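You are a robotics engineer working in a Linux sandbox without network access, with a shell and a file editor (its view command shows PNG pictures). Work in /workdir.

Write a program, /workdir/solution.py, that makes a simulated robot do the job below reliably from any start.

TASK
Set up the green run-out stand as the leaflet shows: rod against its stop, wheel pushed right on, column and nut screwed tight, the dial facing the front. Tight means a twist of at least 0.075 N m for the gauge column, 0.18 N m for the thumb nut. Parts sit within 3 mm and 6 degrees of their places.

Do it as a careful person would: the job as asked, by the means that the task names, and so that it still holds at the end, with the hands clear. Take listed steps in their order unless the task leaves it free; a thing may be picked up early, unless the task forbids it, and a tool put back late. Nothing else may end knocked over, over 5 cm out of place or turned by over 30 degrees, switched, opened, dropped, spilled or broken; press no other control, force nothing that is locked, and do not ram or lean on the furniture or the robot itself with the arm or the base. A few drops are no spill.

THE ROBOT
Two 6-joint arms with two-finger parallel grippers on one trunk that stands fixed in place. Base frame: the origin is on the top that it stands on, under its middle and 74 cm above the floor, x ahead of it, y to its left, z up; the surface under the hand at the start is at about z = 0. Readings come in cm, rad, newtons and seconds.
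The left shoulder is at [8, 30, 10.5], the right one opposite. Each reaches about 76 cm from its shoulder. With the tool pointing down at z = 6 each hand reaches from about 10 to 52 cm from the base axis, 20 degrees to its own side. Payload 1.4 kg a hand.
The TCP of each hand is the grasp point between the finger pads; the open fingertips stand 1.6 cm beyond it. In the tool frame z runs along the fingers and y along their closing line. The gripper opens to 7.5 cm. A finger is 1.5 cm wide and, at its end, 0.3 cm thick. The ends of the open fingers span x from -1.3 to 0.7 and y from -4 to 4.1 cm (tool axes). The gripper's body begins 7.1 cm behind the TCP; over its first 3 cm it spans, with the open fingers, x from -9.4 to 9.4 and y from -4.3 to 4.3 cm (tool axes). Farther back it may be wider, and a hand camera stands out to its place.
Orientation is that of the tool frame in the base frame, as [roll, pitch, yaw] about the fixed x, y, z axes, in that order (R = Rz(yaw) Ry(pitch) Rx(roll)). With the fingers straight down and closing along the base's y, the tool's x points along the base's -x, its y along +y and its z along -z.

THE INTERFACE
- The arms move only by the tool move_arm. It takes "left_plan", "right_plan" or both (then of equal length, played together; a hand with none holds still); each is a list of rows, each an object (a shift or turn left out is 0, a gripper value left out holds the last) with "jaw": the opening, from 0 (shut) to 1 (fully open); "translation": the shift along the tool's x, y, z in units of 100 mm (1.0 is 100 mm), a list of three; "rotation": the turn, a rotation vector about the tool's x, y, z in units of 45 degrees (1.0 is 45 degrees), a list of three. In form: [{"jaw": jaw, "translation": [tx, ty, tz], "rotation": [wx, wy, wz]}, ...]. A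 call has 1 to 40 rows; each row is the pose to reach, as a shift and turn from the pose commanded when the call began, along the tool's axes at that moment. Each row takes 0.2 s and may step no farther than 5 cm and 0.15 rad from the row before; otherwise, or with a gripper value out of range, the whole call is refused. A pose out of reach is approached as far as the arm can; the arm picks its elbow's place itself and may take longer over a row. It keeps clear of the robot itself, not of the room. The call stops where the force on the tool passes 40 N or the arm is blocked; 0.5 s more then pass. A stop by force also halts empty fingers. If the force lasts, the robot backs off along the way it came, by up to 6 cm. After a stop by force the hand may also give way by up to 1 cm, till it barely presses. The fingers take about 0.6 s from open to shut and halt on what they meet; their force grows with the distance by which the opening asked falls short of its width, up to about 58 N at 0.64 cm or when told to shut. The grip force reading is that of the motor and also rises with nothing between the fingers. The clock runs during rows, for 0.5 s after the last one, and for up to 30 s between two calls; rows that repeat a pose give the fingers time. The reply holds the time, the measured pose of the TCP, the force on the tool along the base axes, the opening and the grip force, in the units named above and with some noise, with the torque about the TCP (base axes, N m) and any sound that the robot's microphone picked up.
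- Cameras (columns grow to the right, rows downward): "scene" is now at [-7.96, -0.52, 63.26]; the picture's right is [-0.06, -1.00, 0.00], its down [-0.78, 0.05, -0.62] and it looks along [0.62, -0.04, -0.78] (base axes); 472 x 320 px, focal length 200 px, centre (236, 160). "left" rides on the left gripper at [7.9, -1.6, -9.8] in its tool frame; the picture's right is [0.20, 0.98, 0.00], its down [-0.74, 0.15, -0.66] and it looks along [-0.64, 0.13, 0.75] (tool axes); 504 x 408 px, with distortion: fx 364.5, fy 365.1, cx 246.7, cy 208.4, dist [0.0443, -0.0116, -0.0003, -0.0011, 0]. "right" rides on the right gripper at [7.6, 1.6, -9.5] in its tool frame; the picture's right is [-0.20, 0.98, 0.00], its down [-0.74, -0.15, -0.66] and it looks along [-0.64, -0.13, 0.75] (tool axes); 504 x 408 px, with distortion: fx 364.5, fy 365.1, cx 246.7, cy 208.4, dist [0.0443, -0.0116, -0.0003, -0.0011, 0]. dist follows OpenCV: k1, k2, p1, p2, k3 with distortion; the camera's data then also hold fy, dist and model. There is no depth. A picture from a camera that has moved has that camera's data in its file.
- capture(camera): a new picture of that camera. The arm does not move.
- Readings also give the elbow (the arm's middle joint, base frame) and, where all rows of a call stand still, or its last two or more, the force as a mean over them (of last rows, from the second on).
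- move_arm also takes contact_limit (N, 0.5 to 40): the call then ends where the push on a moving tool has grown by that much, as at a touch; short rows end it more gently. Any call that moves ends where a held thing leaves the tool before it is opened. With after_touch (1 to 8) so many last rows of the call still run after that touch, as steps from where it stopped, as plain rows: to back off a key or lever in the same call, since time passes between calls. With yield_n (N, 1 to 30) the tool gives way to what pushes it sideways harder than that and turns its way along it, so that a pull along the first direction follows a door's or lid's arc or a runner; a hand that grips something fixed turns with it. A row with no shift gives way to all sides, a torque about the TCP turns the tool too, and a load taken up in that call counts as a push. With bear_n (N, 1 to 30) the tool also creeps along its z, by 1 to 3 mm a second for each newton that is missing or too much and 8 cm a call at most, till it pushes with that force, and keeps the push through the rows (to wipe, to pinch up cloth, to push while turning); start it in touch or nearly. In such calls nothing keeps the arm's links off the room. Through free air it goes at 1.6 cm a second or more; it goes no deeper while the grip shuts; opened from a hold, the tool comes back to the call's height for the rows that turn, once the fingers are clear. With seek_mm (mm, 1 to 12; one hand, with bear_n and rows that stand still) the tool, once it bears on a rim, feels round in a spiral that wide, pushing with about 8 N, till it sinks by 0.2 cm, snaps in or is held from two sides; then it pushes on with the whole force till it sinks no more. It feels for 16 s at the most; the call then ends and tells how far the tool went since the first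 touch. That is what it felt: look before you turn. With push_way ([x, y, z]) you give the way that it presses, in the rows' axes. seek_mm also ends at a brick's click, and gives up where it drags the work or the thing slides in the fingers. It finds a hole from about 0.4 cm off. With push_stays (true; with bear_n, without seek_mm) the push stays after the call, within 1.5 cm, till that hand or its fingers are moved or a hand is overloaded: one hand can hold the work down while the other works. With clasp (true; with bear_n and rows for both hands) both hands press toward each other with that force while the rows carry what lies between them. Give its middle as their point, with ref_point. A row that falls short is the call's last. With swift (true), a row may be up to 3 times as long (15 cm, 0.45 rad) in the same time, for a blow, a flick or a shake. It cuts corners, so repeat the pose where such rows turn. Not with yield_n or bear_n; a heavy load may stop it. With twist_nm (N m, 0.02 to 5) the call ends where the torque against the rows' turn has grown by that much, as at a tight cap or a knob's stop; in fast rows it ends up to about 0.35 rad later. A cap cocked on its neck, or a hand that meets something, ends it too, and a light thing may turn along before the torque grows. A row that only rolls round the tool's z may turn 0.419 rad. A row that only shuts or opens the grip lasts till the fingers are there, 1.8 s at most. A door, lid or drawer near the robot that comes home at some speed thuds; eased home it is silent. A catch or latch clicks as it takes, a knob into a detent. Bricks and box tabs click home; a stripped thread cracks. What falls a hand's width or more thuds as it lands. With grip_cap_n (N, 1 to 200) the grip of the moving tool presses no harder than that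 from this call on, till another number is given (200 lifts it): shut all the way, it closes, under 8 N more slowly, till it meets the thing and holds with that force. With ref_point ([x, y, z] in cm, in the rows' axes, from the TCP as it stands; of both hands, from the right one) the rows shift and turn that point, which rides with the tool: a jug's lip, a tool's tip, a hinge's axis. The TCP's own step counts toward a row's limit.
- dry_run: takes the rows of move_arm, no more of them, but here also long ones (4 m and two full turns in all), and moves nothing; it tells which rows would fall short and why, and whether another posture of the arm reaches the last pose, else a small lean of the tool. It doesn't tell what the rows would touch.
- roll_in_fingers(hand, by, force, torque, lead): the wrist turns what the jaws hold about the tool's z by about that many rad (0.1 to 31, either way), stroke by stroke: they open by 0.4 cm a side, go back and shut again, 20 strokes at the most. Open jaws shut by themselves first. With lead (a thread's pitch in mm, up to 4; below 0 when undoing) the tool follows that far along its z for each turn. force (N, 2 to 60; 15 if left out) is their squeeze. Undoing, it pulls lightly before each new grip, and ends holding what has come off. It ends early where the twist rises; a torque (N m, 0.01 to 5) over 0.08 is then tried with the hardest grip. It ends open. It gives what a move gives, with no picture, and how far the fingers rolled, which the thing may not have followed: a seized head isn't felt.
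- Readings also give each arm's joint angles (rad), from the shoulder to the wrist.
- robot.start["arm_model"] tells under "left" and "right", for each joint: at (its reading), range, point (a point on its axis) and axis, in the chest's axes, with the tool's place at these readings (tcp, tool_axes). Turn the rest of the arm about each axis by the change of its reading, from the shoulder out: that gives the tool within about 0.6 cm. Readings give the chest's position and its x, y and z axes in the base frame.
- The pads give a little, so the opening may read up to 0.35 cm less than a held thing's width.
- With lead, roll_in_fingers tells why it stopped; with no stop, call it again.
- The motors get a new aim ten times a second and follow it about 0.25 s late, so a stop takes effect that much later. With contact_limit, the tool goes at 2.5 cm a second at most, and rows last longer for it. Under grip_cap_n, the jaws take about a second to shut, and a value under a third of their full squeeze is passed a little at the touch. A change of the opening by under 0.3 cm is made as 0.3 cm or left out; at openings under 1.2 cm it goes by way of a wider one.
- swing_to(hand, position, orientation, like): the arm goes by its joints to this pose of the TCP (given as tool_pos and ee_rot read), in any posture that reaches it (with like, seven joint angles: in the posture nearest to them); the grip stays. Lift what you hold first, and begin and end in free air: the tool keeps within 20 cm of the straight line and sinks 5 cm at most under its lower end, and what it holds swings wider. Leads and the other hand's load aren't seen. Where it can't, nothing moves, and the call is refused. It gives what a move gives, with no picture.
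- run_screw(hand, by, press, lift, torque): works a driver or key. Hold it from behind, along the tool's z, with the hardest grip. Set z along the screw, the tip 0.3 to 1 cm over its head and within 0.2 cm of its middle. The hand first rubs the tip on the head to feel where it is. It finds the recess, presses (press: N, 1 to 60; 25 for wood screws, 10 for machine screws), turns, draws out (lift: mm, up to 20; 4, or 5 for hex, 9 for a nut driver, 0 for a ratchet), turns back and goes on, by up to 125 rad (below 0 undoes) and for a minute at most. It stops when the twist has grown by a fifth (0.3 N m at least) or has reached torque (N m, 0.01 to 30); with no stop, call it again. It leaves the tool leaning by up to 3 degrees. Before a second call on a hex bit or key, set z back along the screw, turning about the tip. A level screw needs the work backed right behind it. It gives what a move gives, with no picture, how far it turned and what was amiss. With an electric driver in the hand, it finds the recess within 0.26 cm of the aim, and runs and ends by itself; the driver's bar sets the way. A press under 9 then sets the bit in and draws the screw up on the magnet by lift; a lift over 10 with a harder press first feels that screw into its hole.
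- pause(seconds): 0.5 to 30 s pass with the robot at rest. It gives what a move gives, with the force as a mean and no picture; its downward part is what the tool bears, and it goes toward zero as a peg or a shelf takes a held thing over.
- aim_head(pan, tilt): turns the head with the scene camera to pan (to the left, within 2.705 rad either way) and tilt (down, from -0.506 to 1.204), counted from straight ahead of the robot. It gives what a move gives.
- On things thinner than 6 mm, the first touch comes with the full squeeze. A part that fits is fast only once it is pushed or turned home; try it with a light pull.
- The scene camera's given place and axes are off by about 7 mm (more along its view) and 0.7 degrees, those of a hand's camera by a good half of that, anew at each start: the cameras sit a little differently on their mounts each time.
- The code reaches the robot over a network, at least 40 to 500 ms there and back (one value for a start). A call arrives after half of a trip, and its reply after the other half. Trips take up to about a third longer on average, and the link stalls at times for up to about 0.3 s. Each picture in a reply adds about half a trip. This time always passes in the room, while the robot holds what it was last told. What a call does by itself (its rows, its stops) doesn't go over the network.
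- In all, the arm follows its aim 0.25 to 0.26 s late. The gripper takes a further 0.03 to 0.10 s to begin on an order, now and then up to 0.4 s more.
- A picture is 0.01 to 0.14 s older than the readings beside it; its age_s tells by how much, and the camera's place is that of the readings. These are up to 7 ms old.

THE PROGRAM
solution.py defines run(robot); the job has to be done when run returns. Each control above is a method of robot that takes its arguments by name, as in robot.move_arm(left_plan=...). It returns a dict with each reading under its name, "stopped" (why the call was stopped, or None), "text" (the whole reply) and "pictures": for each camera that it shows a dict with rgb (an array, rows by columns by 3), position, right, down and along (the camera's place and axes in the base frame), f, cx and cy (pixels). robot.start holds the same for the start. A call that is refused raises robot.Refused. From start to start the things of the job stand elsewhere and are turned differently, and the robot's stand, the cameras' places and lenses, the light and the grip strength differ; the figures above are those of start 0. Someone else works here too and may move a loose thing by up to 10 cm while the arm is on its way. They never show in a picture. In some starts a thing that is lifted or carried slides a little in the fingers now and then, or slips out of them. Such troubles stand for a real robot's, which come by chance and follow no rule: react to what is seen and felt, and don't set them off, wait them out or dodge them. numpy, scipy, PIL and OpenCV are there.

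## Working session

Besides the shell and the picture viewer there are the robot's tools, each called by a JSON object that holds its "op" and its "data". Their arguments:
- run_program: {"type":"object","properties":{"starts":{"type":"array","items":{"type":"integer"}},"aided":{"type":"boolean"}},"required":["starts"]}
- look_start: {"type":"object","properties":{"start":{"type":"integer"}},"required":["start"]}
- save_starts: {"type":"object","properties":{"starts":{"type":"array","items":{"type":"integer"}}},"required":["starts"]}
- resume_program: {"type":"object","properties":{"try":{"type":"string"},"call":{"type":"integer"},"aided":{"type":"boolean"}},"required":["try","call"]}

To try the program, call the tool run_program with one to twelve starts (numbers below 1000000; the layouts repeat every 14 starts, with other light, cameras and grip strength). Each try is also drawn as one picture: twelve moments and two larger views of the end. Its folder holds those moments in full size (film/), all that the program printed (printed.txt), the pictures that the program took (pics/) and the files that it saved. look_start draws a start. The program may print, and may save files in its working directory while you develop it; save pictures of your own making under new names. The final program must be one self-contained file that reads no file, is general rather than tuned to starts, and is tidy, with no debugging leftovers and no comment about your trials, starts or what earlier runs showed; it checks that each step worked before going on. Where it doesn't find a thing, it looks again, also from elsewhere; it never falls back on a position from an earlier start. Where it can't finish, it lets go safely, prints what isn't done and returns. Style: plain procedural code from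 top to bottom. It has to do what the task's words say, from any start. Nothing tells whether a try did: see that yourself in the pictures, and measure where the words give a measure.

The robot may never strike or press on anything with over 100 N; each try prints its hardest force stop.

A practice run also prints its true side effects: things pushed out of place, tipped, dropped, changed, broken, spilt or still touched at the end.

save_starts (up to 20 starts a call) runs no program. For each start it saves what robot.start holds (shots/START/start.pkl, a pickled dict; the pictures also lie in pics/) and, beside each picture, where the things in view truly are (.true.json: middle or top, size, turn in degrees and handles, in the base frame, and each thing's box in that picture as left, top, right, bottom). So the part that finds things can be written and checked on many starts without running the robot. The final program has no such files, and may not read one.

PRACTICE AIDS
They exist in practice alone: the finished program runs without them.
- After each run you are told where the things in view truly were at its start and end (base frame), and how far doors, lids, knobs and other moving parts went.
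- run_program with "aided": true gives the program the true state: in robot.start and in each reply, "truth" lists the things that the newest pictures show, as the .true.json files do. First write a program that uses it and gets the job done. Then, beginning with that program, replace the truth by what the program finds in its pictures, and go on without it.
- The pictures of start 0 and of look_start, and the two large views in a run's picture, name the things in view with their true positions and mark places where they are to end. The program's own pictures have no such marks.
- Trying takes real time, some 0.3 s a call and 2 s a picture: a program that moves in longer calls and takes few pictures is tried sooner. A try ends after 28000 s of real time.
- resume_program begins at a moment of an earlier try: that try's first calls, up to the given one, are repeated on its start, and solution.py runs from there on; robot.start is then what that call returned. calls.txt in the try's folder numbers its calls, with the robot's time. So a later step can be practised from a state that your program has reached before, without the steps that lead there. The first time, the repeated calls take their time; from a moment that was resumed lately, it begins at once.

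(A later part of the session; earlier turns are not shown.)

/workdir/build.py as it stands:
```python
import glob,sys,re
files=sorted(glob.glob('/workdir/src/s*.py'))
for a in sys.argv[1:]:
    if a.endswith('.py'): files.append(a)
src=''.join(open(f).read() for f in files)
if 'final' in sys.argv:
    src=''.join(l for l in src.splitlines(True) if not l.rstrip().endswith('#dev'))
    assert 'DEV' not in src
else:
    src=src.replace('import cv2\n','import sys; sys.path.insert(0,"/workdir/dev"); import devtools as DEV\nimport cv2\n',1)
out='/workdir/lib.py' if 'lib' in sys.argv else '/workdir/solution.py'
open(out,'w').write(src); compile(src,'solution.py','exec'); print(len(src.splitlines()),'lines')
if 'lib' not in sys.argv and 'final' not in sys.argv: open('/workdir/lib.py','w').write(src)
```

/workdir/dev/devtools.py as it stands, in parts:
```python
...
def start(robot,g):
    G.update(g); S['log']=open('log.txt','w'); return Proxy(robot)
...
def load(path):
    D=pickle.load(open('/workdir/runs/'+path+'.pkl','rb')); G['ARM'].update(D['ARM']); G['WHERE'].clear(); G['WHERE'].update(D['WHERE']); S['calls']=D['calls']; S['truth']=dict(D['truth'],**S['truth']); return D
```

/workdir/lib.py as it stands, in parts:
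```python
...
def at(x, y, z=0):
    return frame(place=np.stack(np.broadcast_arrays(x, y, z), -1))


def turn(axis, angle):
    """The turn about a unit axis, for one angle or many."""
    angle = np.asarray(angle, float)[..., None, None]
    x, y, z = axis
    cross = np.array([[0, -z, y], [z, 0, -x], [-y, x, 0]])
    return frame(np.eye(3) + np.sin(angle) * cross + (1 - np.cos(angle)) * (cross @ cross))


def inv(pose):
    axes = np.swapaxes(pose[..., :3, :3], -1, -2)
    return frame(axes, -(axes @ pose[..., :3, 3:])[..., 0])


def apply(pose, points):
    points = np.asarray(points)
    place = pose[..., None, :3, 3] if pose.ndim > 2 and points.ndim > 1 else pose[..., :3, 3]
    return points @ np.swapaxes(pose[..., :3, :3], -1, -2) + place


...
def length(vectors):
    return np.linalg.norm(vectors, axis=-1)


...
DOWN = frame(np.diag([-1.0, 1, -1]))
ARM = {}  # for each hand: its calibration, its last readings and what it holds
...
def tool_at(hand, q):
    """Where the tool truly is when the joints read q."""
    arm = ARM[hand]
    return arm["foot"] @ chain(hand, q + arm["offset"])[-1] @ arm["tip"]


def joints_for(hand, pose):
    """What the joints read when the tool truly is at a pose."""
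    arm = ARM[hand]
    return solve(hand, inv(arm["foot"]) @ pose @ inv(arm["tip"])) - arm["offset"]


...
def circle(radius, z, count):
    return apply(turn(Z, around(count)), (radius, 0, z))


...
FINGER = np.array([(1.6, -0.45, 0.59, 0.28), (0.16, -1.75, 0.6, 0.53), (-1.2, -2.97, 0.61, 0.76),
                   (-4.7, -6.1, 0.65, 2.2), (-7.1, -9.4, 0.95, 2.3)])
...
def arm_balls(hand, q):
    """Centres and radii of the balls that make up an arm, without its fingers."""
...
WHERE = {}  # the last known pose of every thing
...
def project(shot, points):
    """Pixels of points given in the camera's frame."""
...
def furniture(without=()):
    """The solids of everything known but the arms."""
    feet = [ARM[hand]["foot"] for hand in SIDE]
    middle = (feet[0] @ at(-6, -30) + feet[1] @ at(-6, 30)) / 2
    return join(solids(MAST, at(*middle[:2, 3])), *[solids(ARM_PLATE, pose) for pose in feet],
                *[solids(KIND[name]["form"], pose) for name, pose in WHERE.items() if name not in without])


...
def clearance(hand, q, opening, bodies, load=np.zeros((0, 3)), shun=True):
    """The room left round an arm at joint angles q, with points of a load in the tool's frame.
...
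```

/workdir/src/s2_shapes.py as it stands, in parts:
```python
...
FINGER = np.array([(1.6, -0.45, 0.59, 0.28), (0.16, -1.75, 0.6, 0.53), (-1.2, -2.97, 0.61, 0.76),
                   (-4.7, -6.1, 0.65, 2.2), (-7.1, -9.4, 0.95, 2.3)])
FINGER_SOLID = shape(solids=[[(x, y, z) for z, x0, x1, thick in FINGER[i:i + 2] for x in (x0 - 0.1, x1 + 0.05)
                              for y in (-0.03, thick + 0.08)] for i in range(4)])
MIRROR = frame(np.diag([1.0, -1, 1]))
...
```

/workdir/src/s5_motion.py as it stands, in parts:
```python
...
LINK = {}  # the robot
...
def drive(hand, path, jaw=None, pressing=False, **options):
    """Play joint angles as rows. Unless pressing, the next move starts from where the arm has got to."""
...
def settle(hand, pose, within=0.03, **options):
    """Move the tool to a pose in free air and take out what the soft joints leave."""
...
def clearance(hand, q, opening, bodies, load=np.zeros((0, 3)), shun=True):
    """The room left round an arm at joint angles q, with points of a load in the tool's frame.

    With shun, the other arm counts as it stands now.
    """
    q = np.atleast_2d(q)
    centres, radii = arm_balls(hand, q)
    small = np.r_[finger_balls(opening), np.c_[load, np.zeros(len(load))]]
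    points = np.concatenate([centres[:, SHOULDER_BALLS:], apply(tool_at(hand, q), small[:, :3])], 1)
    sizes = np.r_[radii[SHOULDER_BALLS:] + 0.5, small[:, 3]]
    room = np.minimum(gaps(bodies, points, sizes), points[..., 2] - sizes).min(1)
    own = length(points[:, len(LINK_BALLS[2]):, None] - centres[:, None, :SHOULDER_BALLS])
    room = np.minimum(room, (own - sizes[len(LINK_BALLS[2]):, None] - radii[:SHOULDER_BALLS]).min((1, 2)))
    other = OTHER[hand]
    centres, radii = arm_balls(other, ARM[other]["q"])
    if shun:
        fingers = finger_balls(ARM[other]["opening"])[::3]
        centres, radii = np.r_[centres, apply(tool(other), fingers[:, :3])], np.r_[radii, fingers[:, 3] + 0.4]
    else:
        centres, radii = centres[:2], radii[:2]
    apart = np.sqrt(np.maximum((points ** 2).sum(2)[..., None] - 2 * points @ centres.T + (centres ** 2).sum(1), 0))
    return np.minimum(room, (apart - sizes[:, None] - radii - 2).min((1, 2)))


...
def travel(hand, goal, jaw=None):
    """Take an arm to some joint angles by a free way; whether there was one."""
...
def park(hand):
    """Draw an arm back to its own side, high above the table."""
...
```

```bash
cd /workdir; cut -c1-260 runs/014_start0/log.txt; python tmp/sh.py 014 1.4 2 -o 124-150
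```

```text
[123 248s cpu0] leeway 0.217
[124 252s cpu0]  mv l 16 [-7.91  2.04  9.03] lag [-0.09 -0.04 -0.03] [0.001 0.006 0.002] F [-1.4  1.3 -1.1] T [ 0.03 -0.03  0.  ] w 4.95 0.0 
[125 254s cpu0]  mv l 2 [-7.96  2.    9.04] lag [-0.04  0.   -0.04] [ 0.003  0.001 -0.001] F [ 0.  -0.1 -0.3] T [-0.01 -0.03 -0.03] w 4.95 0.2 
[125 254s cpu0] cam [ -4.613 -25.338   4.875]
[126 258s cpu0]  mv r 15 [ -7.12 -10.09  18.78] lag [-0.2  -0.01 -0.21] [-0.001  0.005  0.003] F [0.7 0.5 1.6] T [-0.05  0.01 -0.01] w 7.47 0.1 
[127 258s cpu0]  drift [-0.048  0.222 -0.085  0.001  0.002 -0.001]
[128 258s cpu1] leeway 0.174
[129 262s cpu1]  mv l 12 [-8.03  2.01  9.14] lag [ 0.03 -0.01 -0.14] [ 0.001  0.003 -0.005] F [-0.2 -0.4  1. ] T [0.04 0.01 0.03] w 4.95 0.2 
[130 263s cpu1]  mv l 2 [-8.    2.05  8.95] lag [-0.   -0.05  0.05] [-0.004 -0.     0.   ] F [-1.8 -0.5  0.4] T [ 0.02 -0.03  0.02] w 4.95 0.1 
[131 263s cpu1]  drift [-0.045  0.2   -0.06   0.001  0.002 -0.001]
[132 263s cpu1] leeway 0.18
[133 267s cpu1]  mv l 14 [-7.72  2.11 12.37] lag [-0.28 -0.11 -3.37] [ 0.086  0.036 -0.005] F [-4.3 10.5  0. ] T [ 0.08  0.02 -0.03] w 4.95 0.1  left hand out of reach, approached as far as the arm can: row 11 (row 11: the arm would meet the other arm; short b
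[134 268s cpu1]  mv l 4 [-7.72  2.12 12.37] lag [-0.28 -0.12 -3.37] [ 0.086  0.038 -0.004] F [-1.5  6.4  2.8] T [0.09 0.   0.04] w 4.95 0.1  left hand out of reach, approached as far as the arm can: row 1 (row 1: the arm would meet the other arm; short by 1.1 
[135 269s cpu1]  mv l 4 [-7.72  2.12 12.37] lag [-0.28 -0.12 -3.37] [ 0.084  0.038 -0.005] F [-1.6  6.6  3. ] T [0.09 0.03 0.  ] w 4.95 0.0  left hand out of reach, approached as far as the arm can: row 1 (row 1: the arm would meet the other arm; short by 1.1 
[136 270s cpu1]  mv l 4 [-7.72  2.12 12.37] lag [-0.28 -0.12 -3.37] [ 0.084  0.038 -0.005] F [-1.8  6.6  1.7] T [ 0.09 -0.03  0.02] w 4.95 0.1  left hand out of reach, approached as far as the arm can: row 1 (row 1: the arm would meet the other arm; short by 1
[137 271s cpu1]  mv l 4 [-7.72  2.13 12.36] lag [-0.28 -0.13 -3.36] [ 0.084  0.038 -0.005] F [-1.2  5.5  3.3] T [ 0.04  0.04 -0.02] w 4.95 0.1  left hand out of reach, approached as far as the arm can: row 1 (row 1: the arm would meet the other arm; short by 1
[138 271s cpu1]  drift [-0.031  0.202 -0.066  0.     0.003 -0.001]
[139 271s cpu1] leeway 0.18
[140 273s cpu1]  mv l 4 [-7.74  2.18 12.39] lag [-0.26 -0.18 -3.39] [ 0.083  0.036 -0.005] F [-2.6  7.8  2.4] T [ 0.08  0.05 -0.01] w 0.9 0.0  left hand out of reach, approached as far as the arm can: row 1 (row 1: the arm would meet the other arm; short by 2.
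[141 274s cpu1]  mv l 4 [-7.74  2.19 12.38] lag [-0.26 -0.19 -3.38] [ 0.081  0.036 -0.005] F [-1.8  6.3  2.5] T [ 0.08  0.   -0.01] w 0.9 0.1  left hand out of reach, approached as far as the arm can: row 1 (row 1: the arm would meet the other arm; short by 1.
[142 275s cpu1]  mv l 4 [-7.74  2.19 12.38] lag [-0.26 -0.19 -3.38] [ 0.081  0.036 -0.005] F [-2.5  7.   2.5] T [ 0.07  0.03 -0.03] w 0.9 0.1  left hand out of reach, approached as far as the arm can: row 1 (row 1: the arm would meet the other arm; short by 1.
[143 276s cpu1]  mv l 4 [-7.74  2.19 12.38] lag [-0.26 -0.19 -3.38] [ 0.081  0.036 -0.005] F [-1.9  7.2  2.1] T [0.03 0.02 0.  ] w 0.9 0.0  left hand out of reach, approached as far as the arm can: row 1 (row 1: the arm would meet the other arm; short by 1.1 c
[144 277s cpu1]  mv l 4 [-7.74  2.19 12.37] lag [-0.26 -0.19 -3.37] [ 0.081  0.036 -0.005] F [-1.9  7.1  2. ] T [0.12 0.03 0.01] w 0.9 0.0  left hand out of reach, approached as far as the arm can: row 1 (row 1: the arm would meet the other arm; short by 1.1 c
[145 277s cpu1]  drift [-0.076  0.207 -0.065  0.     0.001 -0.002]
[146 277s cpu1] leeway 0.224
[147 280s cpu1]  mv l 11 [-7.26  2.24 10.16] lag [-0.74 -0.24 -1.16] [ 0.036  0.008 -0.152] F [-3.   6.7 -1.6] T [-0.02 -0.03 -0.01] w 5.0 0.0 stopped in row 9 (left hand): the arm was blocked; the commanded pose is now the measured one the left forearm leant 
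[128, 132, 139, 146]
```

View /workdir/tmp/a.png

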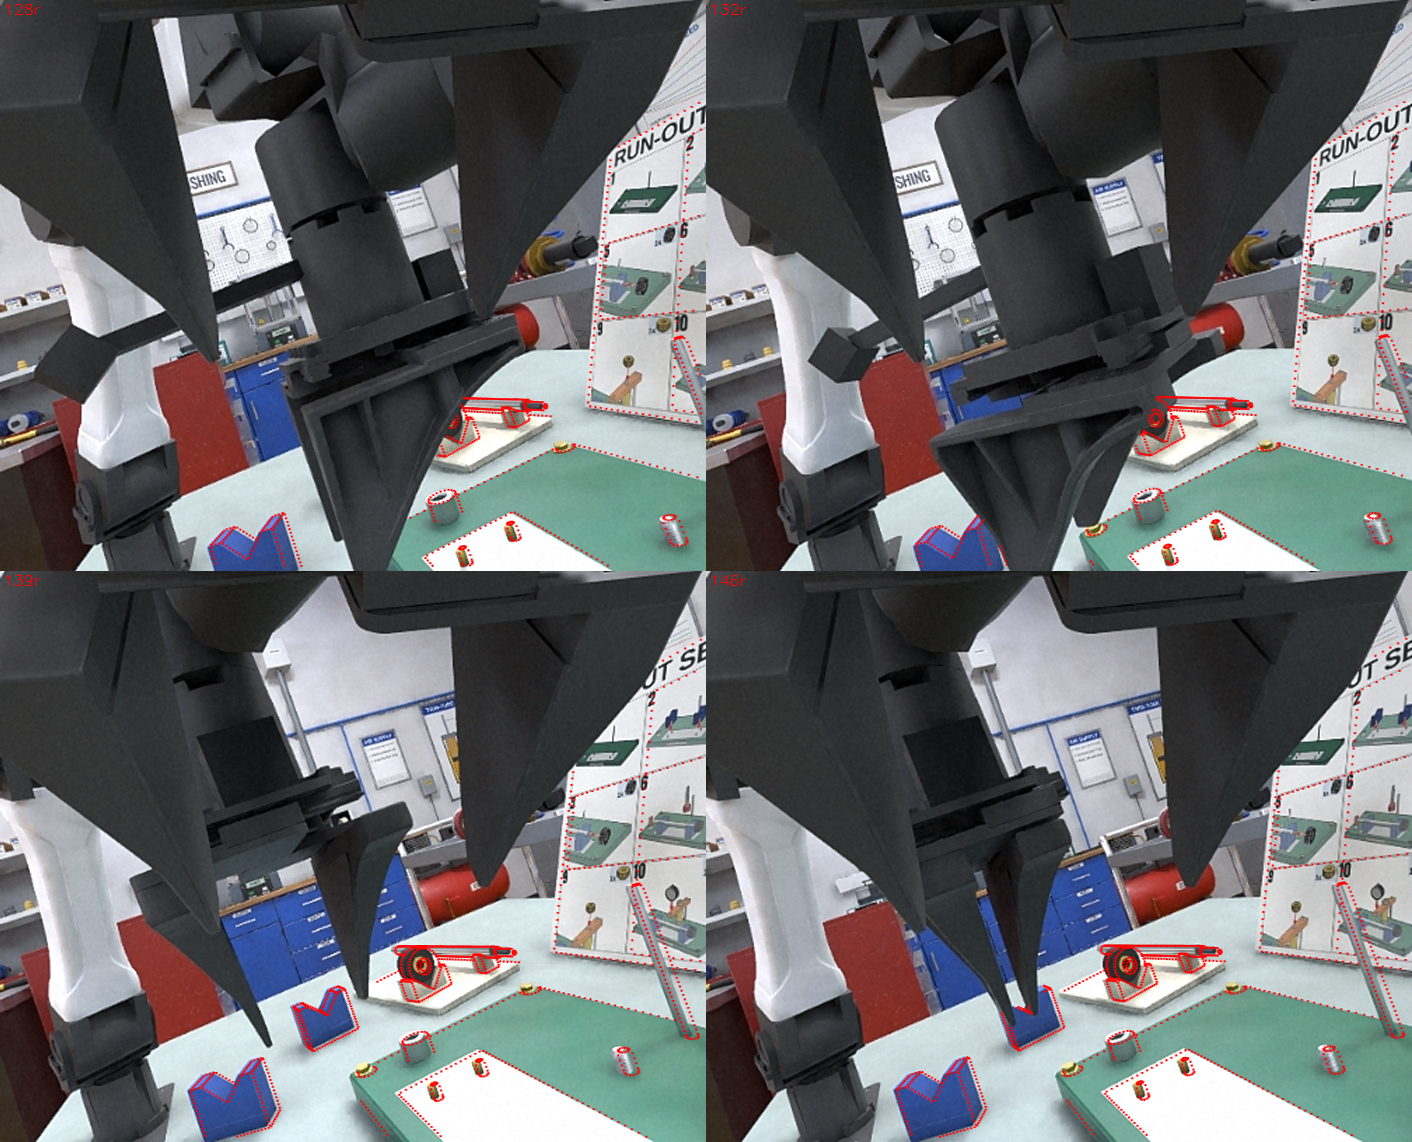

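```bash
cd /workdir; export OMP_NUM_THREADS=1 OPENBLAS_NUM_THREADS=1; tail -1 runs/014_start0/log.txt | cut -c150-; grep '^\[133' runs/014_start0/log.txt | cut -c130-; cat > tmp/fo.py <<'E'
import sys,pickle,cv2,numpy as np
sys.path.insert(0,'/workdir'); import lib as S
np.set_printoptions(precision=2,suppress=True,linewidth=200)
ims=[]
for n in (128,132,139,146):
    s,W,A=pickle.load(open(f'/workdir/runs/014_start0/shots/{n:04d}.pkl','rb')); s['images']={}; S.ARM.update(A); S.WHERE.clear(); S.WHERE.update(W)
    q,op=s['arms']['left']; T=S.tool_at('left',q); C=S.inv(s['camera'])
    c,r=S.arm_balls('left',q); c2,r2=S.arm_balls('right',s['arms']['right'][0]); D=S.length(c[:,None]-c2)-r[:,None]-r2
    print(n,S.clearance('left',q,op,S.furniture()),D.min(),np.unravel_index(D.argmin(),D.shape))
    sc=2.5; im=cv2.resize(np.uint8(255*(s['rgb'][:,:,::-1]/255)**0.55),None,fx=sc,fy=sc,interpolation=cv2.INTER_CUBIC)
    P=lambda p:tuple(int(x) for x in ((S.project(s,S.apply(C,p))+.5)*sc-.5))
    for sd in (1,-1):
        for t,col in ((0,(0,0,255)),(1,(0,255,0))):
            pts=[(x0,sd*(op/2+t*th),z) for z,x0,x1,th in S.FINGER]+[(x1,sd*(op/2+t*th),z) for z,x0,x1,th in S.FINGER[::-1]]
            cv2.polylines(im,[np.array([P(S.apply(T,p)) for p in pts])],True,col,1,cv2.LINE_AA)
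    for p,rr in zip(c[11:],r[11:]): cv2.circle(im,P(p),int(rr*s['f']*sc/max(S.apply(C,p)[2],1)),(255,200,0),1)
    ims.append(im[::-1,::-1][0:1020,0:1050])
cv2.imwrite('/workdir/tmp/a.png',np.hstack([ims[0],ims[2][:,100:800]]))
E
python tmp/fo.py
```

```text
d in row 9 (left hand): the arm was blocked; the commanded pose is now the measured one the left forearm leant on something, up to 15 N stops so far: 1 stopped in row 9 (left hand): the arm was blocked; the commanded pose is now the measured one
03] w 4.95 0.1  left hand out of reach, approached as far as the arm can: row 11 (row 11: the arm would meet the other arm; short by 0.6 cm and 0.017 rad) the left forearm leant on something, up to 10 N
128 [2.16] 8.036716783228373 (np.int64(14), np.int64(23))
132 [-1.37] 4.564758738300471 (np.int64(13), np.int64(22))
139 [-0.13] 3.8196971988854043 (np.int64(14), np.int64(20))
146 [-0.08] 3.831511240764487 (np.int64(14), np.int64(20))
```

View /workdir/tmp/a.png

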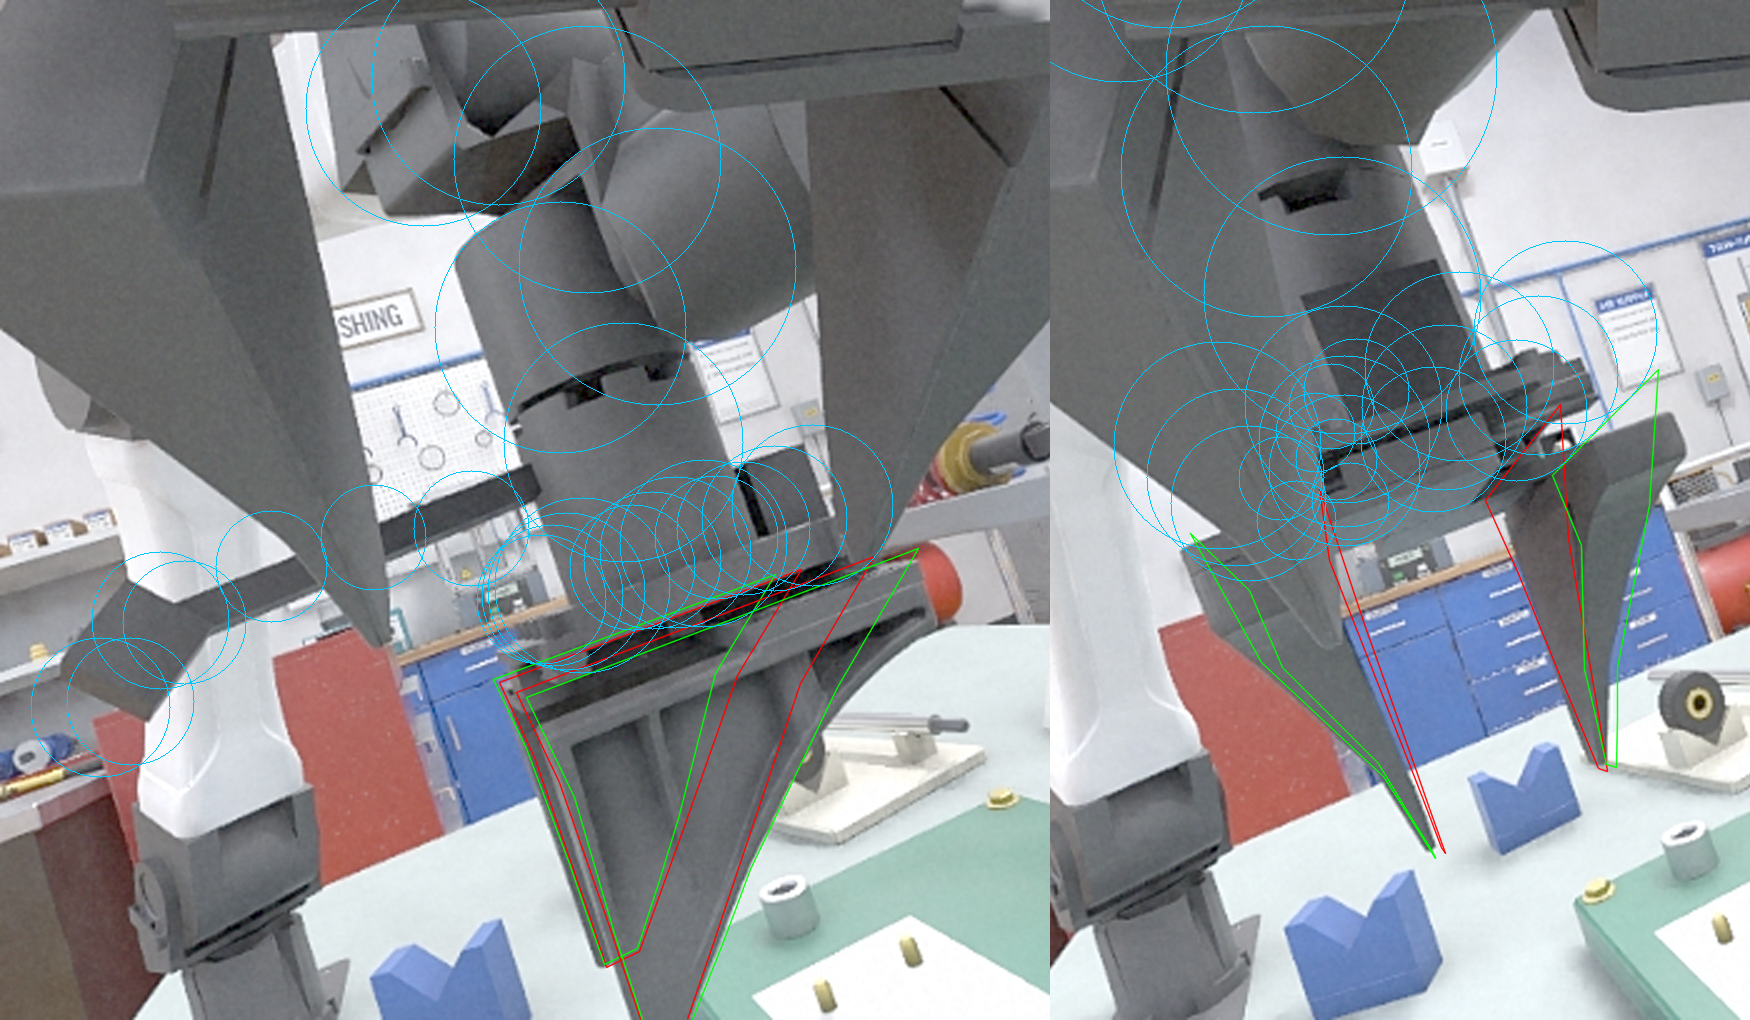

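```bash
cd /workdir; export OMP_NUM_THREADS=1 OPENBLAS_NUM_THREADS=1; python - <<'E'
import re
p='/workdir/src/s2_shapes.py'; s=open(p).read()
s=s.replace("(-4.7, -6.1, 0.65, 2.2), (-7.1, -9.4, 0.95, 2.3)])","(-3.3, -5, 0.63, 1.65), (-5.2, -9.4, 0.7, 2.4), (-7.1, -9.4, 0.95, 2.4)])").replace("thick + 0.08)] for i in range(4)])","thick + 0.08)] for i in range(5)])")
open(p,'w').write(s)
p='/workdir/src/s5_motion.py'; s=open(p).read()
s=s.replace("(apart - sizes[:, None] - radii - 2)","(apart - sizes[:, None] - radii - 3.5)")
open(p,'w').write(s)
E
cat > dev/main_x2.py <<'E'

def run(robot):
    robot = DEV.start(robot, globals()); LINK['robot'] = robot
    DEV.load('009_start0/survey')
    import pickle
    WHERE.pop('leaflet'); WHERE.update(pickle.load(open('/workdir/tmp/det0.pkl', 'rb')))
    out = []
    for h, P in (('left', at(0, 7, 8) @ turn(Z, -0.5) @ DOWN), ('right', at(0, 7, 8) @ turn(Z, 0.9) @ turn(Y, -0.4) @ DOWN)):
        travel(h, joints_for(h, P)); settle(h, P, 0.1)
        q0 = ARM[h]['aim'].copy(); log = []
        sg = np.array([1, 1, -1, 1, 1, 1]) * np.array([1, 1, 1, 2, 2, 3])
        for a in list(range(0, 12)) + list(range(12, -12, -1)) + list(range(-12, 13)):
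            r = drive(h, [q0 + 0.001 * a * sg] * 2, pressing=True)
            log.append((0.001 * a * sg, ARM[h]['q'] - q0, np.array(r[h + '_joint angles']), ARM[h]['force']))
        out.append(log); park(h)
    pickle.dump(out, open('fr.pkl', 'wb'))
E
python build.py dev/main_x2.py; python -c "import matplotlib; print(matplotlib.__version__)"
```

```text
1200 linesTraceback (most recent call last):
  File "<string>", line 1, in <module>
    import matplotlib; print(matplotlib.__version__)
    ^^^^^^^^^^^^^^^^^
ModuleNotFoundError: No module named 'matplotlib'
```

{"op": "resume_program", "data": {"try": "009_start0", "call": 123}}

```text
start 0: the program ran to its end; ended at 416 s after 128 calls; force stops 0; side effects: none; picture: runs/015_start0/film.png
truly, at the start (base frame, cm): dowelled vee block middle [16.1, 18.8, 2.3], turned 64.0 degrees; dowelled vee block middle [27.0, 30.6, 2.3], turned 95.0 degrees; end stop middle [38.2, -38.0, 3.7], turned -84.0 degrees; test rod middle [44.4, 32.6, 3.2], turned -79.0 degrees; turning wheel middle [38.5, 27.4, 4.2], turned -79.0 degrees; height sleeve middle [47.4, -17.2, 2.5], turned -88.0 degrees; gauge arm middle [43.7, -28.8, 0.7], turned -90.0 degrees; dial gauge middle [40.0, -13.8, 3.2], turned -112.0 degrees; gauge column middle [16.2, -24.1, 0.9], turned -147.0 degrees; thumb nut middle [29.5, -28.2, 0.8], turned 48.0 degrees; cradle board middle [40.9, 31.9, 1.6], turned -79.0 degrees; gauge board middle [42.2, -37.6, 2.8], turned -84.0 degrees; leaflet middle [62.4, 2.1, 13.3], turned -90.0 degrees
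truly, at the end (base frame, cm): dowelled vee block middle [16.1, 18.8, 2.3], turned 64.0 degrees; dowelled vee block middle [27.0, 30.6, 2.3], turned 95.0 degrees; end stop middle [38.2, -38.0, 3.7], turned -84.0 degrees; test rod middle [44.4, 32.6, 3.2], turned -79.0 degrees; turning wheel middle [38.5, 27.4, 4.2], turned -79.0 degrees; height sleeve middle [47.4, -17.2, 2.5], turned -88.0 degrees; gauge arm middle [43.7, -28.8, 0.7], turned -90.0 degrees; dial gauge middle [40.0, -13.8, 3.2], turned -112.0 degrees; gauge column middle [16.2, -24.1, 0.9], turned -147.0 degrees; thumb nut middle [29.5, -28.2, 0.8], turned 48.0 degrees; gauge board middle [42.2, -37.6, 2.8], turned -84.0 degrees; cradle board middle [40.9, 31.9, 1.6], turned -79.0 degrees
```

```bash
cd /workdir; export OMP_NUM_THREADS=1 OPENBLAS_NUM_THREADS=1; python - <<'E'
import pickle,numpy as np,cv2
np.set_printoptions(precision=1,suppress=True,linewidth=200)
out=pickle.load(open('runs/015_start0/fr.pkl','rb')); im=np.full((600,1500,3),255,np.uint8)
for a,log in enumerate(out):
    c=np.array([l[0] for l in log]); q=np.array([l[1] for l in log])
    for j in range(6):
        m=abs(c[:,j]).max()*1.2; P=np.c_[125+250*j+120*c[:,j]/m,150+300*a-120*q[:,j]/m].astype(int)
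        cv2.polylines(im,[P],False,(200,0,0),1,cv2.LINE_AA); [cv2.circle(im,tuple(map(int,p)),2,(0,0,255),-1) for p in P]
    d=(c-q)*1000; print('back',d[28:36].mean(0),'fwd',d[-6:].mean(0),'half',(d[-6:].mean(0)-d[30:36].mean(0))/2)
cv2.imwrite('tmp/a.png',im)
E
```

```text
back [ -1.  -11.1   5.1  -1.4   0.2  -2.1] fwd [ 3.4  3.8 -8.2 10.2  6.3  3.6] half [ 2.2  7.4 -6.5  5.6  3.2  2.9]
back [ -2.  -11.9  -1.   -0.   -4.   -5.6] fwd [ 1.7 -4.4 -0.4  2.5  3.3  7. ] half [1.8 3.9 0.  1.6 3.4 6.1]
```

View /workdir/tmp/a.png

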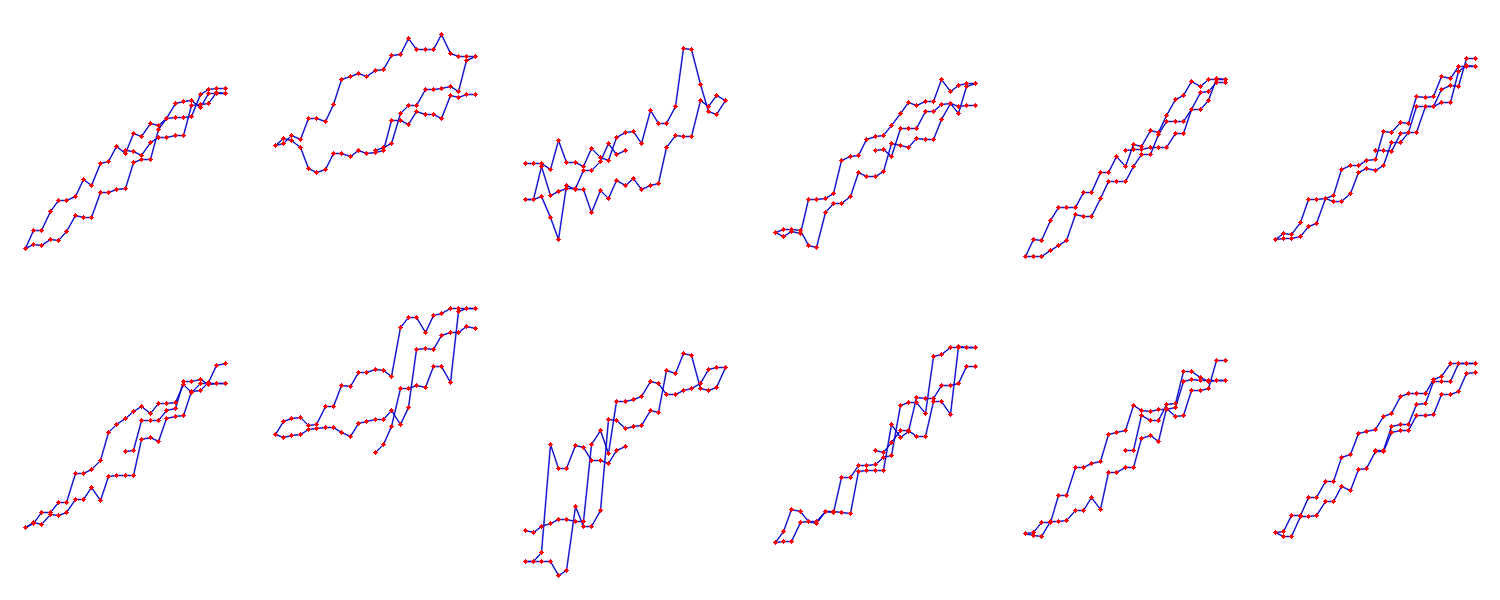

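```bash
cd /workdir; export OMP_NUM_THREADS=1 OPENBLAS_NUM_THREADS=1; python - <<'E'
import pickle,numpy as np,cv2
np.set_printoptions(precision=1,suppress=True,linewidth=200)
out=pickle.load(open('runs/015_start0/fr.pkl','rb'))
log=out[1]
for l in log[:45]: print((l[0][0]*1000).round(), l[1]*1000, (l[2]-log[0][2])*1000,l[3])
E
grep 'mv r' runs/015_start0/log.txt | sed -n 1,28p | cut -c1-110; tail -5 runs/015_start0/calls.txt
```

```text
0.0 [-0.1 -0.3  0.4 -0.1 -0.1 -0.1] [0. 0. 0. 0. 0. 0. 0.] [-0.6  0.   0.4]
1.0 [-0.1  0.6 -0.  -0.6 -0.  -0.1] [ 0.  0.  0.  0. -1.  0.  0.] [-0.5  0.7  0.3]
2.0 [ 3.5  2.8 -1.6  1.8  8.2  8.6] [3. 2. 0. 0. 0. 8. 7.] [-0.4 -0.2  0. ]
3.0 [ 3.5  7.4 -1.2  4.7  7.2  9.1] [ 3.  9.  0. -2.  6.  5.  7.] [-1.  -0.5 -0.3]
4.0 [ 3.5  7.4 -1.2  4.7  7.2  9.1] [ 3.  9.  0. -2.  6.  5.  7.] [-0.3 -1.8 -1. ]
5.0 [ 4.8  7.8  0.2  3.3 11.  16.5] [ 5.  9.  0.  0.  4.  8. 14.] [1.4 0.8 1.2]
6.0 [ 5.   7.6  0.5  3.2 11.1 16.7] [ 5.  9.  0.  0.  4.  8. 14.] [ 0.5 -0.2  0. ]
7.0 [ 8.3 10.  -2.2 11.6 18.9 24.6] [ 8. 11.  0. -2. 11. 17. 22.] [-0.7 -1.6 -1. ]
8.0 [ 8.3 10.  -2.2 11.6 18.9 24.6] [ 8. 11.  0. -2. 11. 17. 22.] [-0.2 -1.5  0.6]
9.0 [ 8.5  8.1  0.6  8.5 17.3 24.6] [ 8.  9.  0. -2. 11. 17. 22.] [ 0.3  1.  -0.2]
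10.0 [  7.9  16.6 -12.3  24.9  16.4  31.2] [  8.  18.   0. -12.  25.  15.  31.] [-3.1 -3.7 -1. ]
11.0 [  7.9  17.  -13.4  24.5  16.6  31.2] [  8.  18.   0. -12.  23.  17.  29.] [-0.6 -1.   0.1]
12.0 [  7.9  17.  -13.4  24.5  16.6  31.2] [  8.  18.   0. -12.  23.  17.  29.] [-1.1 -0.6  0.9]
11.0 [  7.9  17.  -13.4  24.5  16.6  31.2] [  8.  18.   0. -12.  23.  17.  29.] [-0.7 -1.3  0. ]
10.0 [  7.9  17.  -13.4  24.5  16.6  31.2] [  8.  18.   0. -12.  23.  17.  29.] [-0.4 -0.4  0.2]
9.0 [  7.9  17.  -13.4  24.5  16.6  31.2] [  8.  18.   0. -12.  23.  17.  29.] [-0.3 -0.5 -0.1]
8.0 [  6.9  16.3 -15.   22.9  16.9  26.4] [  7.  16.   0. -14.  23.  15.  24.] [0.3 0.4 0.1]
7.0 [  7.9  16.2 -14.4  22.4  16.4  25.5] [  8.  18.   0. -14.  23.  15.  24.] [-0.5 -0.2 -0.6]
6.0 [ 5.7 14.1 -6.7  8.8 10.1 20.2] [ 5. 16.  0. -9. 11.  8. 17.] [0.2 0.6 1. ]
5.0 [ 5.5 15.9 -9.2 11.5  9.8 20.3] [ 5. 16.  0. -9. 11.  8. 17.] [0.6 1.2 1.4]
4.0 [ 5.5 15.9 -9.2 11.5  9.8 20.3] [ 5. 16.  0. -9. 11.  8. 17.] [ 0.8 -0.1  1.3]
3.0 [ 4.4 14.7 -7.3 10.6  9.2 19.3] [ 3. 16.  0. -9. 13.  7. 17.] [-1.1  0.3 -0.4]
2.0 [ 5.2  8.8  3.7 -1.4  9.4 13.3] [ 5. 11.  0.  4. -1.  8. 12.] [0.6 1.3 0.1]
1.0 [ 4.6  9.5  3.5 -1.7 10.6 11.9] [ 5. 11.  0.  4. -1.  8. 10.] [ 0.3  0.2 -0.4]
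0.0 [ 3.7  9.6  2.5 -3.6  4.6  7.4] [ 3. 11.  0.  4. -3.  1.  3.] [-1.7 -1.2 -1. ]
-1.0 [ 3.   9.4  2.9 -3.7  4.3  6.8] [ 1.  9.  0.  4. -3.  1.  3.] [-0.2  0.  -0.4]
-2.0 [ 2.1  9.3  2.9 -3.8  3.8  5.9] [ 1.  9.  0.  4. -3.  1.  3.] [ 0.3  1.2 -0.3]
-3.0 [-1.2  7.6  4.7 -6.5 -2.8 -1.6] [-2.  9.  0.  4. -5. -6. -4.] [ 0.   1.7 -0.2]
-4.0 [-2.4  7.8  4.5 -6.5 -3.3 -2.6] [-4.  9.  0.  4. -7. -6. -6.] [-0.1  1.4 -0.5]
-5.0 [ -2.8   5.3   9.5 -15.1  -4.1 -11.2] [ -2.   6.   0.  11. -15.  -6. -13.] [ 0.   1.3 -0.2]
-6.0 [ -2.8   5.2   9.2 -14.7  -4.1 -11.2] [ -2.   6.   0.  11. -15.  -6. -13.] [0.9 1.4 0.4]
-7.0 [ -6.2   3.   11.6 -17.6 -10.9 -17.1] [ -6.   4.   0.  11. -15. -13. -20.] [-0.1  0.9 -0.3]
-8.0 [ -6.2   3.   11.3 -17.2 -10.9 -17.1] [ -6.   4.   0.  11. -15. -13. -20.] [-1.   0.7 -0.1]
-9.0 [ -7.5   3.9   7.4 -14.7 -17.4 -23.4] [ -7.   4.   0.   9. -15. -20. -27.] [ 0.1 -0.2 -1.2]
-10.0 [ -7.5   3.8   7.1 -14.4 -17.4 -23.4] [ -7.   4.   0.   9. -15. -20. -27.] [ 0.1  0.3 -1.1]
-11.0 [ -8.8   3.5   7.5 -19.6 -19.9 -29.2] [ -9.   4.   0.   9. -21. -23. -32.] [-1.2 -0.4 -0.8]
-12.0 [ -9.2   1.8   9.8 -22.3 -19.9 -29.7] [ -9.   2.   0.   9. -21. -21. -32.] [ 0.5  0.2 -0.3]
-11.0 [ -8.7   1.5   9.9 -22.  -20.6 -31. ] [ -9.   2.   0.   9. -21. -21. -32.] [0.7 0.6 0. ]
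-10.0 [ -8.9   1.7   9.7 -22.  -20.7 -31.2] [ -9.   2.   0.   9. -21. -21. -32.] [0.5 0.6 0.5]
-9.0 [ -7.7   1.9   8.  -17.4 -17.1 -23.9] [ -7.   2.   0.   9. -17. -18. -27.] [-0.4 -0.2 -0.8]
-8.0 [ -7.8   2.4   7.3 -17.2 -17.1 -23.9] [ -7.   4.   0.   9. -17. -18. -27.] [-0.7 -0.1 -1. ]
-7.0 [ -7.4   2.5   7.2 -17.1 -17.  -23.6] [ -7.   4.   0.   9. -17. -18. -27.] [ 0.8  1.  -0.5]
-6.0 [ -5.9   2.8   6.7 -14.7 -14.5 -18.7] [ -6.   4.   0.   7. -15. -16. -20.] [-0.5  0.9  0.2]
-5.0 [ -5.9   2.8   6.7 -14.7 -14.5 -18.7] [ -6.   4.   0.   9. -15. -16. -20.] [0.6 1.6 0. ]
-4.0 [ -4.5   2.    8.  -15.1 -11.4 -13. ] [ -6.   4.   0.   7. -14. -14. -14.] [ 0.7 -0.3 -0.8]
[188 336s cpu1]  mv r 17 [0.13 7.1  8.47] lag [-0.13 -0.1  -0.47] [-0.006  0.007 -0.001] F [-0.7 -0.7  0.2] T 
[189 337s cpu1]  mv r 2 [0.03 6.98 8.02] lag [-0.03  0.02 -0.02] [-0.001  0.002 -0.003] F [ 0.5 -0.2  1.2] T [
[190 338s cpu1]  mv r 2 [0.03 6.97 8.02] lag [ 0.    0.01 -0.  ] [-0. -0.  0.] F [-0.6  0.   0.4] T [-0.03  0.
[191 340s cpu1]  mv r 2 [0.04 6.99 8.  ] lag [-0.04 -0.02  0.  ] [-0.002  0.    -0.003] F [-0.5  0.7  0.3] T [
[192 341s cpu1]  mv r 2 [-0.01  7.    7.95] lag [-0.02 -0.04  0.03] [0.001 0.003 0.002] F [-0.4 -0.2  0. ] T [
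[193 342s cpu1]  mv r 2 [-0.07  6.93  7.75] lag [0.01 0.02 0.21] [ 0.005 -0.002  0.   ] F [-1.  -0.5 -0.3] T [
[194 343s cpu1]  mv r 2 [-0.07  6.93  7.75] lag [-0.02  0.02  0.19] [ 0.003 -0.001 -0.002] F [-0.3 -1.8 -1. ] 
[195 344s cpu1]  mv r 2 [-0.08  6.94  7.7 ] lag [-0.03  0.    0.23] [ 0.001 -0.     0.002] F [1.4 0.8 1.2] T [
[196 346s cpu1]  mv r 2 [-0.09  6.94  7.7 ] lag [-0.05 -0.    0.21] [-0.001  0.    -0.001] F [ 0.5 -0.2  0. ] 
[197 347s cpu1]  mv r 2 [-0.19  6.85  7.65] lag [0.03 0.08 0.25] [ 0.006 -0.     0.004] F [-0.7 -1.6 -1. ] T [
[198 348s cpu1]  mv r 2 [-0.19  6.85  7.65] lag [-0.    0.07  0.23] [0.004 0.    0.001] F [-0.2 -1.5  0.6] T [
[199 349s cpu1]  mv r 2 [-0.22  6.87  7.65] lag [-0.    0.04  0.21] [-0.     0.001 -0.002] F [ 0.3  1.  -0.2] 
[200 351s cpu1]  mv r 2 [-0.27  6.84  7.64] lag [0.02 0.07 0.2 ] [ 0.006 -0.008  0.002] F [-3.1 -3.7 -1. ] T [
[201 352s cpu1]  mv r 2 [-0.25  6.87  7.66] lag [-0.03  0.03  0.17] [ 0.003 -0.007 -0.   ] F [-0.6 -1.   0.1] 
[202 353s cpu1]  mv r 2 [-0.25  6.87  7.66] lag [-0.06  0.02  0.15] [ 0.001 -0.007 -0.003] F [-1.1 -0.6  0.9] 
[203 354s cpu1]  mv r 2 [-0.25  6.87  7.66] lag [-0.03  0.03  0.17] [ 0.003 -0.007 -0.   ] F [-0.7 -1.3  0. ] 
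[204 356s cpu1]  mv r 2 [-0.25  6.87  7.66] lag [-0.    0.04  0.18] [ 0.005 -0.007  0.002] F [-0.4 -0.4  0.2] 
[205 357s cpu1]  mv r 2 [-0.25  6.87  7.66] lag [0.02 0.05 0.2 ] [ 0.007 -0.008  0.005] F [-0.3 -0.5 -0.1] T [
[206 358s cpu1]  mv r 2 [-0.15  6.9   7.74] lag [-0.05  0.02  0.14] [ 0.007 -0.004  0.004] F [0.3 0.4 0.1] T [
[207 359s cpu1]  mv r 2 [-0.19  6.92  7.73] lag [0.02 0.01 0.17] [ 0.009 -0.005  0.004] F [-0.5 -0.2 -0.6] T [
[208 360s cpu1]  mv r 2 [-0.11  7.01  7.64] lag [-0.03 -0.08  0.27] [ 0.002 -0.004  0.002] F [0.2 0.6 1. ] T [
[209 362s cpu1]  mv r 2 [-0.11  7.01  7.63] lag [ 0.   -0.07  0.29] [ 0.005 -0.006  0.004] F [0.6 1.2 1.4] T [
[210 363s cpu1]  mv r 2 [-0.11  7.01  7.63] lag [ 0.03 -0.06  0.31] [ 0.007 -0.007  0.007] F [ 0.8 -0.1  1.3] 
[211 364s cpu1]  mv r 2 [-0.1   6.96  7.63] lag [ 0.04 -0.01  0.34] [ 0.009 -0.007  0.01 ] F [-1.1  0.3 -0.4] 
[212 365s cpu1]  mv r 2 [-0.1   6.97  7.58] lag [ 0.07 -0.    0.4 ] [ 0.007 -0.002  0.006] F [0.6 1.3 0.1] T [
[213 366s cpu1]  mv r 2 [-0.05  6.95  7.56] lag [0.05 0.02 0.44] [ 0.01  -0.001  0.008] F [ 0.3  0.2 -0.4] T [
[214 368s cpu1]  mv r 2 [-0.05  7.03  7.6 ] lag [ 0.08 -0.05  0.42] [ 0.008 -0.003  0.005] F [-1.7 -1.2 -1. ] 
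[215 369s cpu1]  mv r 2 [-0.03  7.01  7.6 ] lag [ 0.09 -0.03  0.44] [ 0.01  -0.004  0.008] F [-0.2  0.  -0.4] 
247 408.3 s move_arm
248 409.5 s move_arm
249 410.7 s move_arm
250 411.9 s move_arm
251 415.9 s move_arm
```

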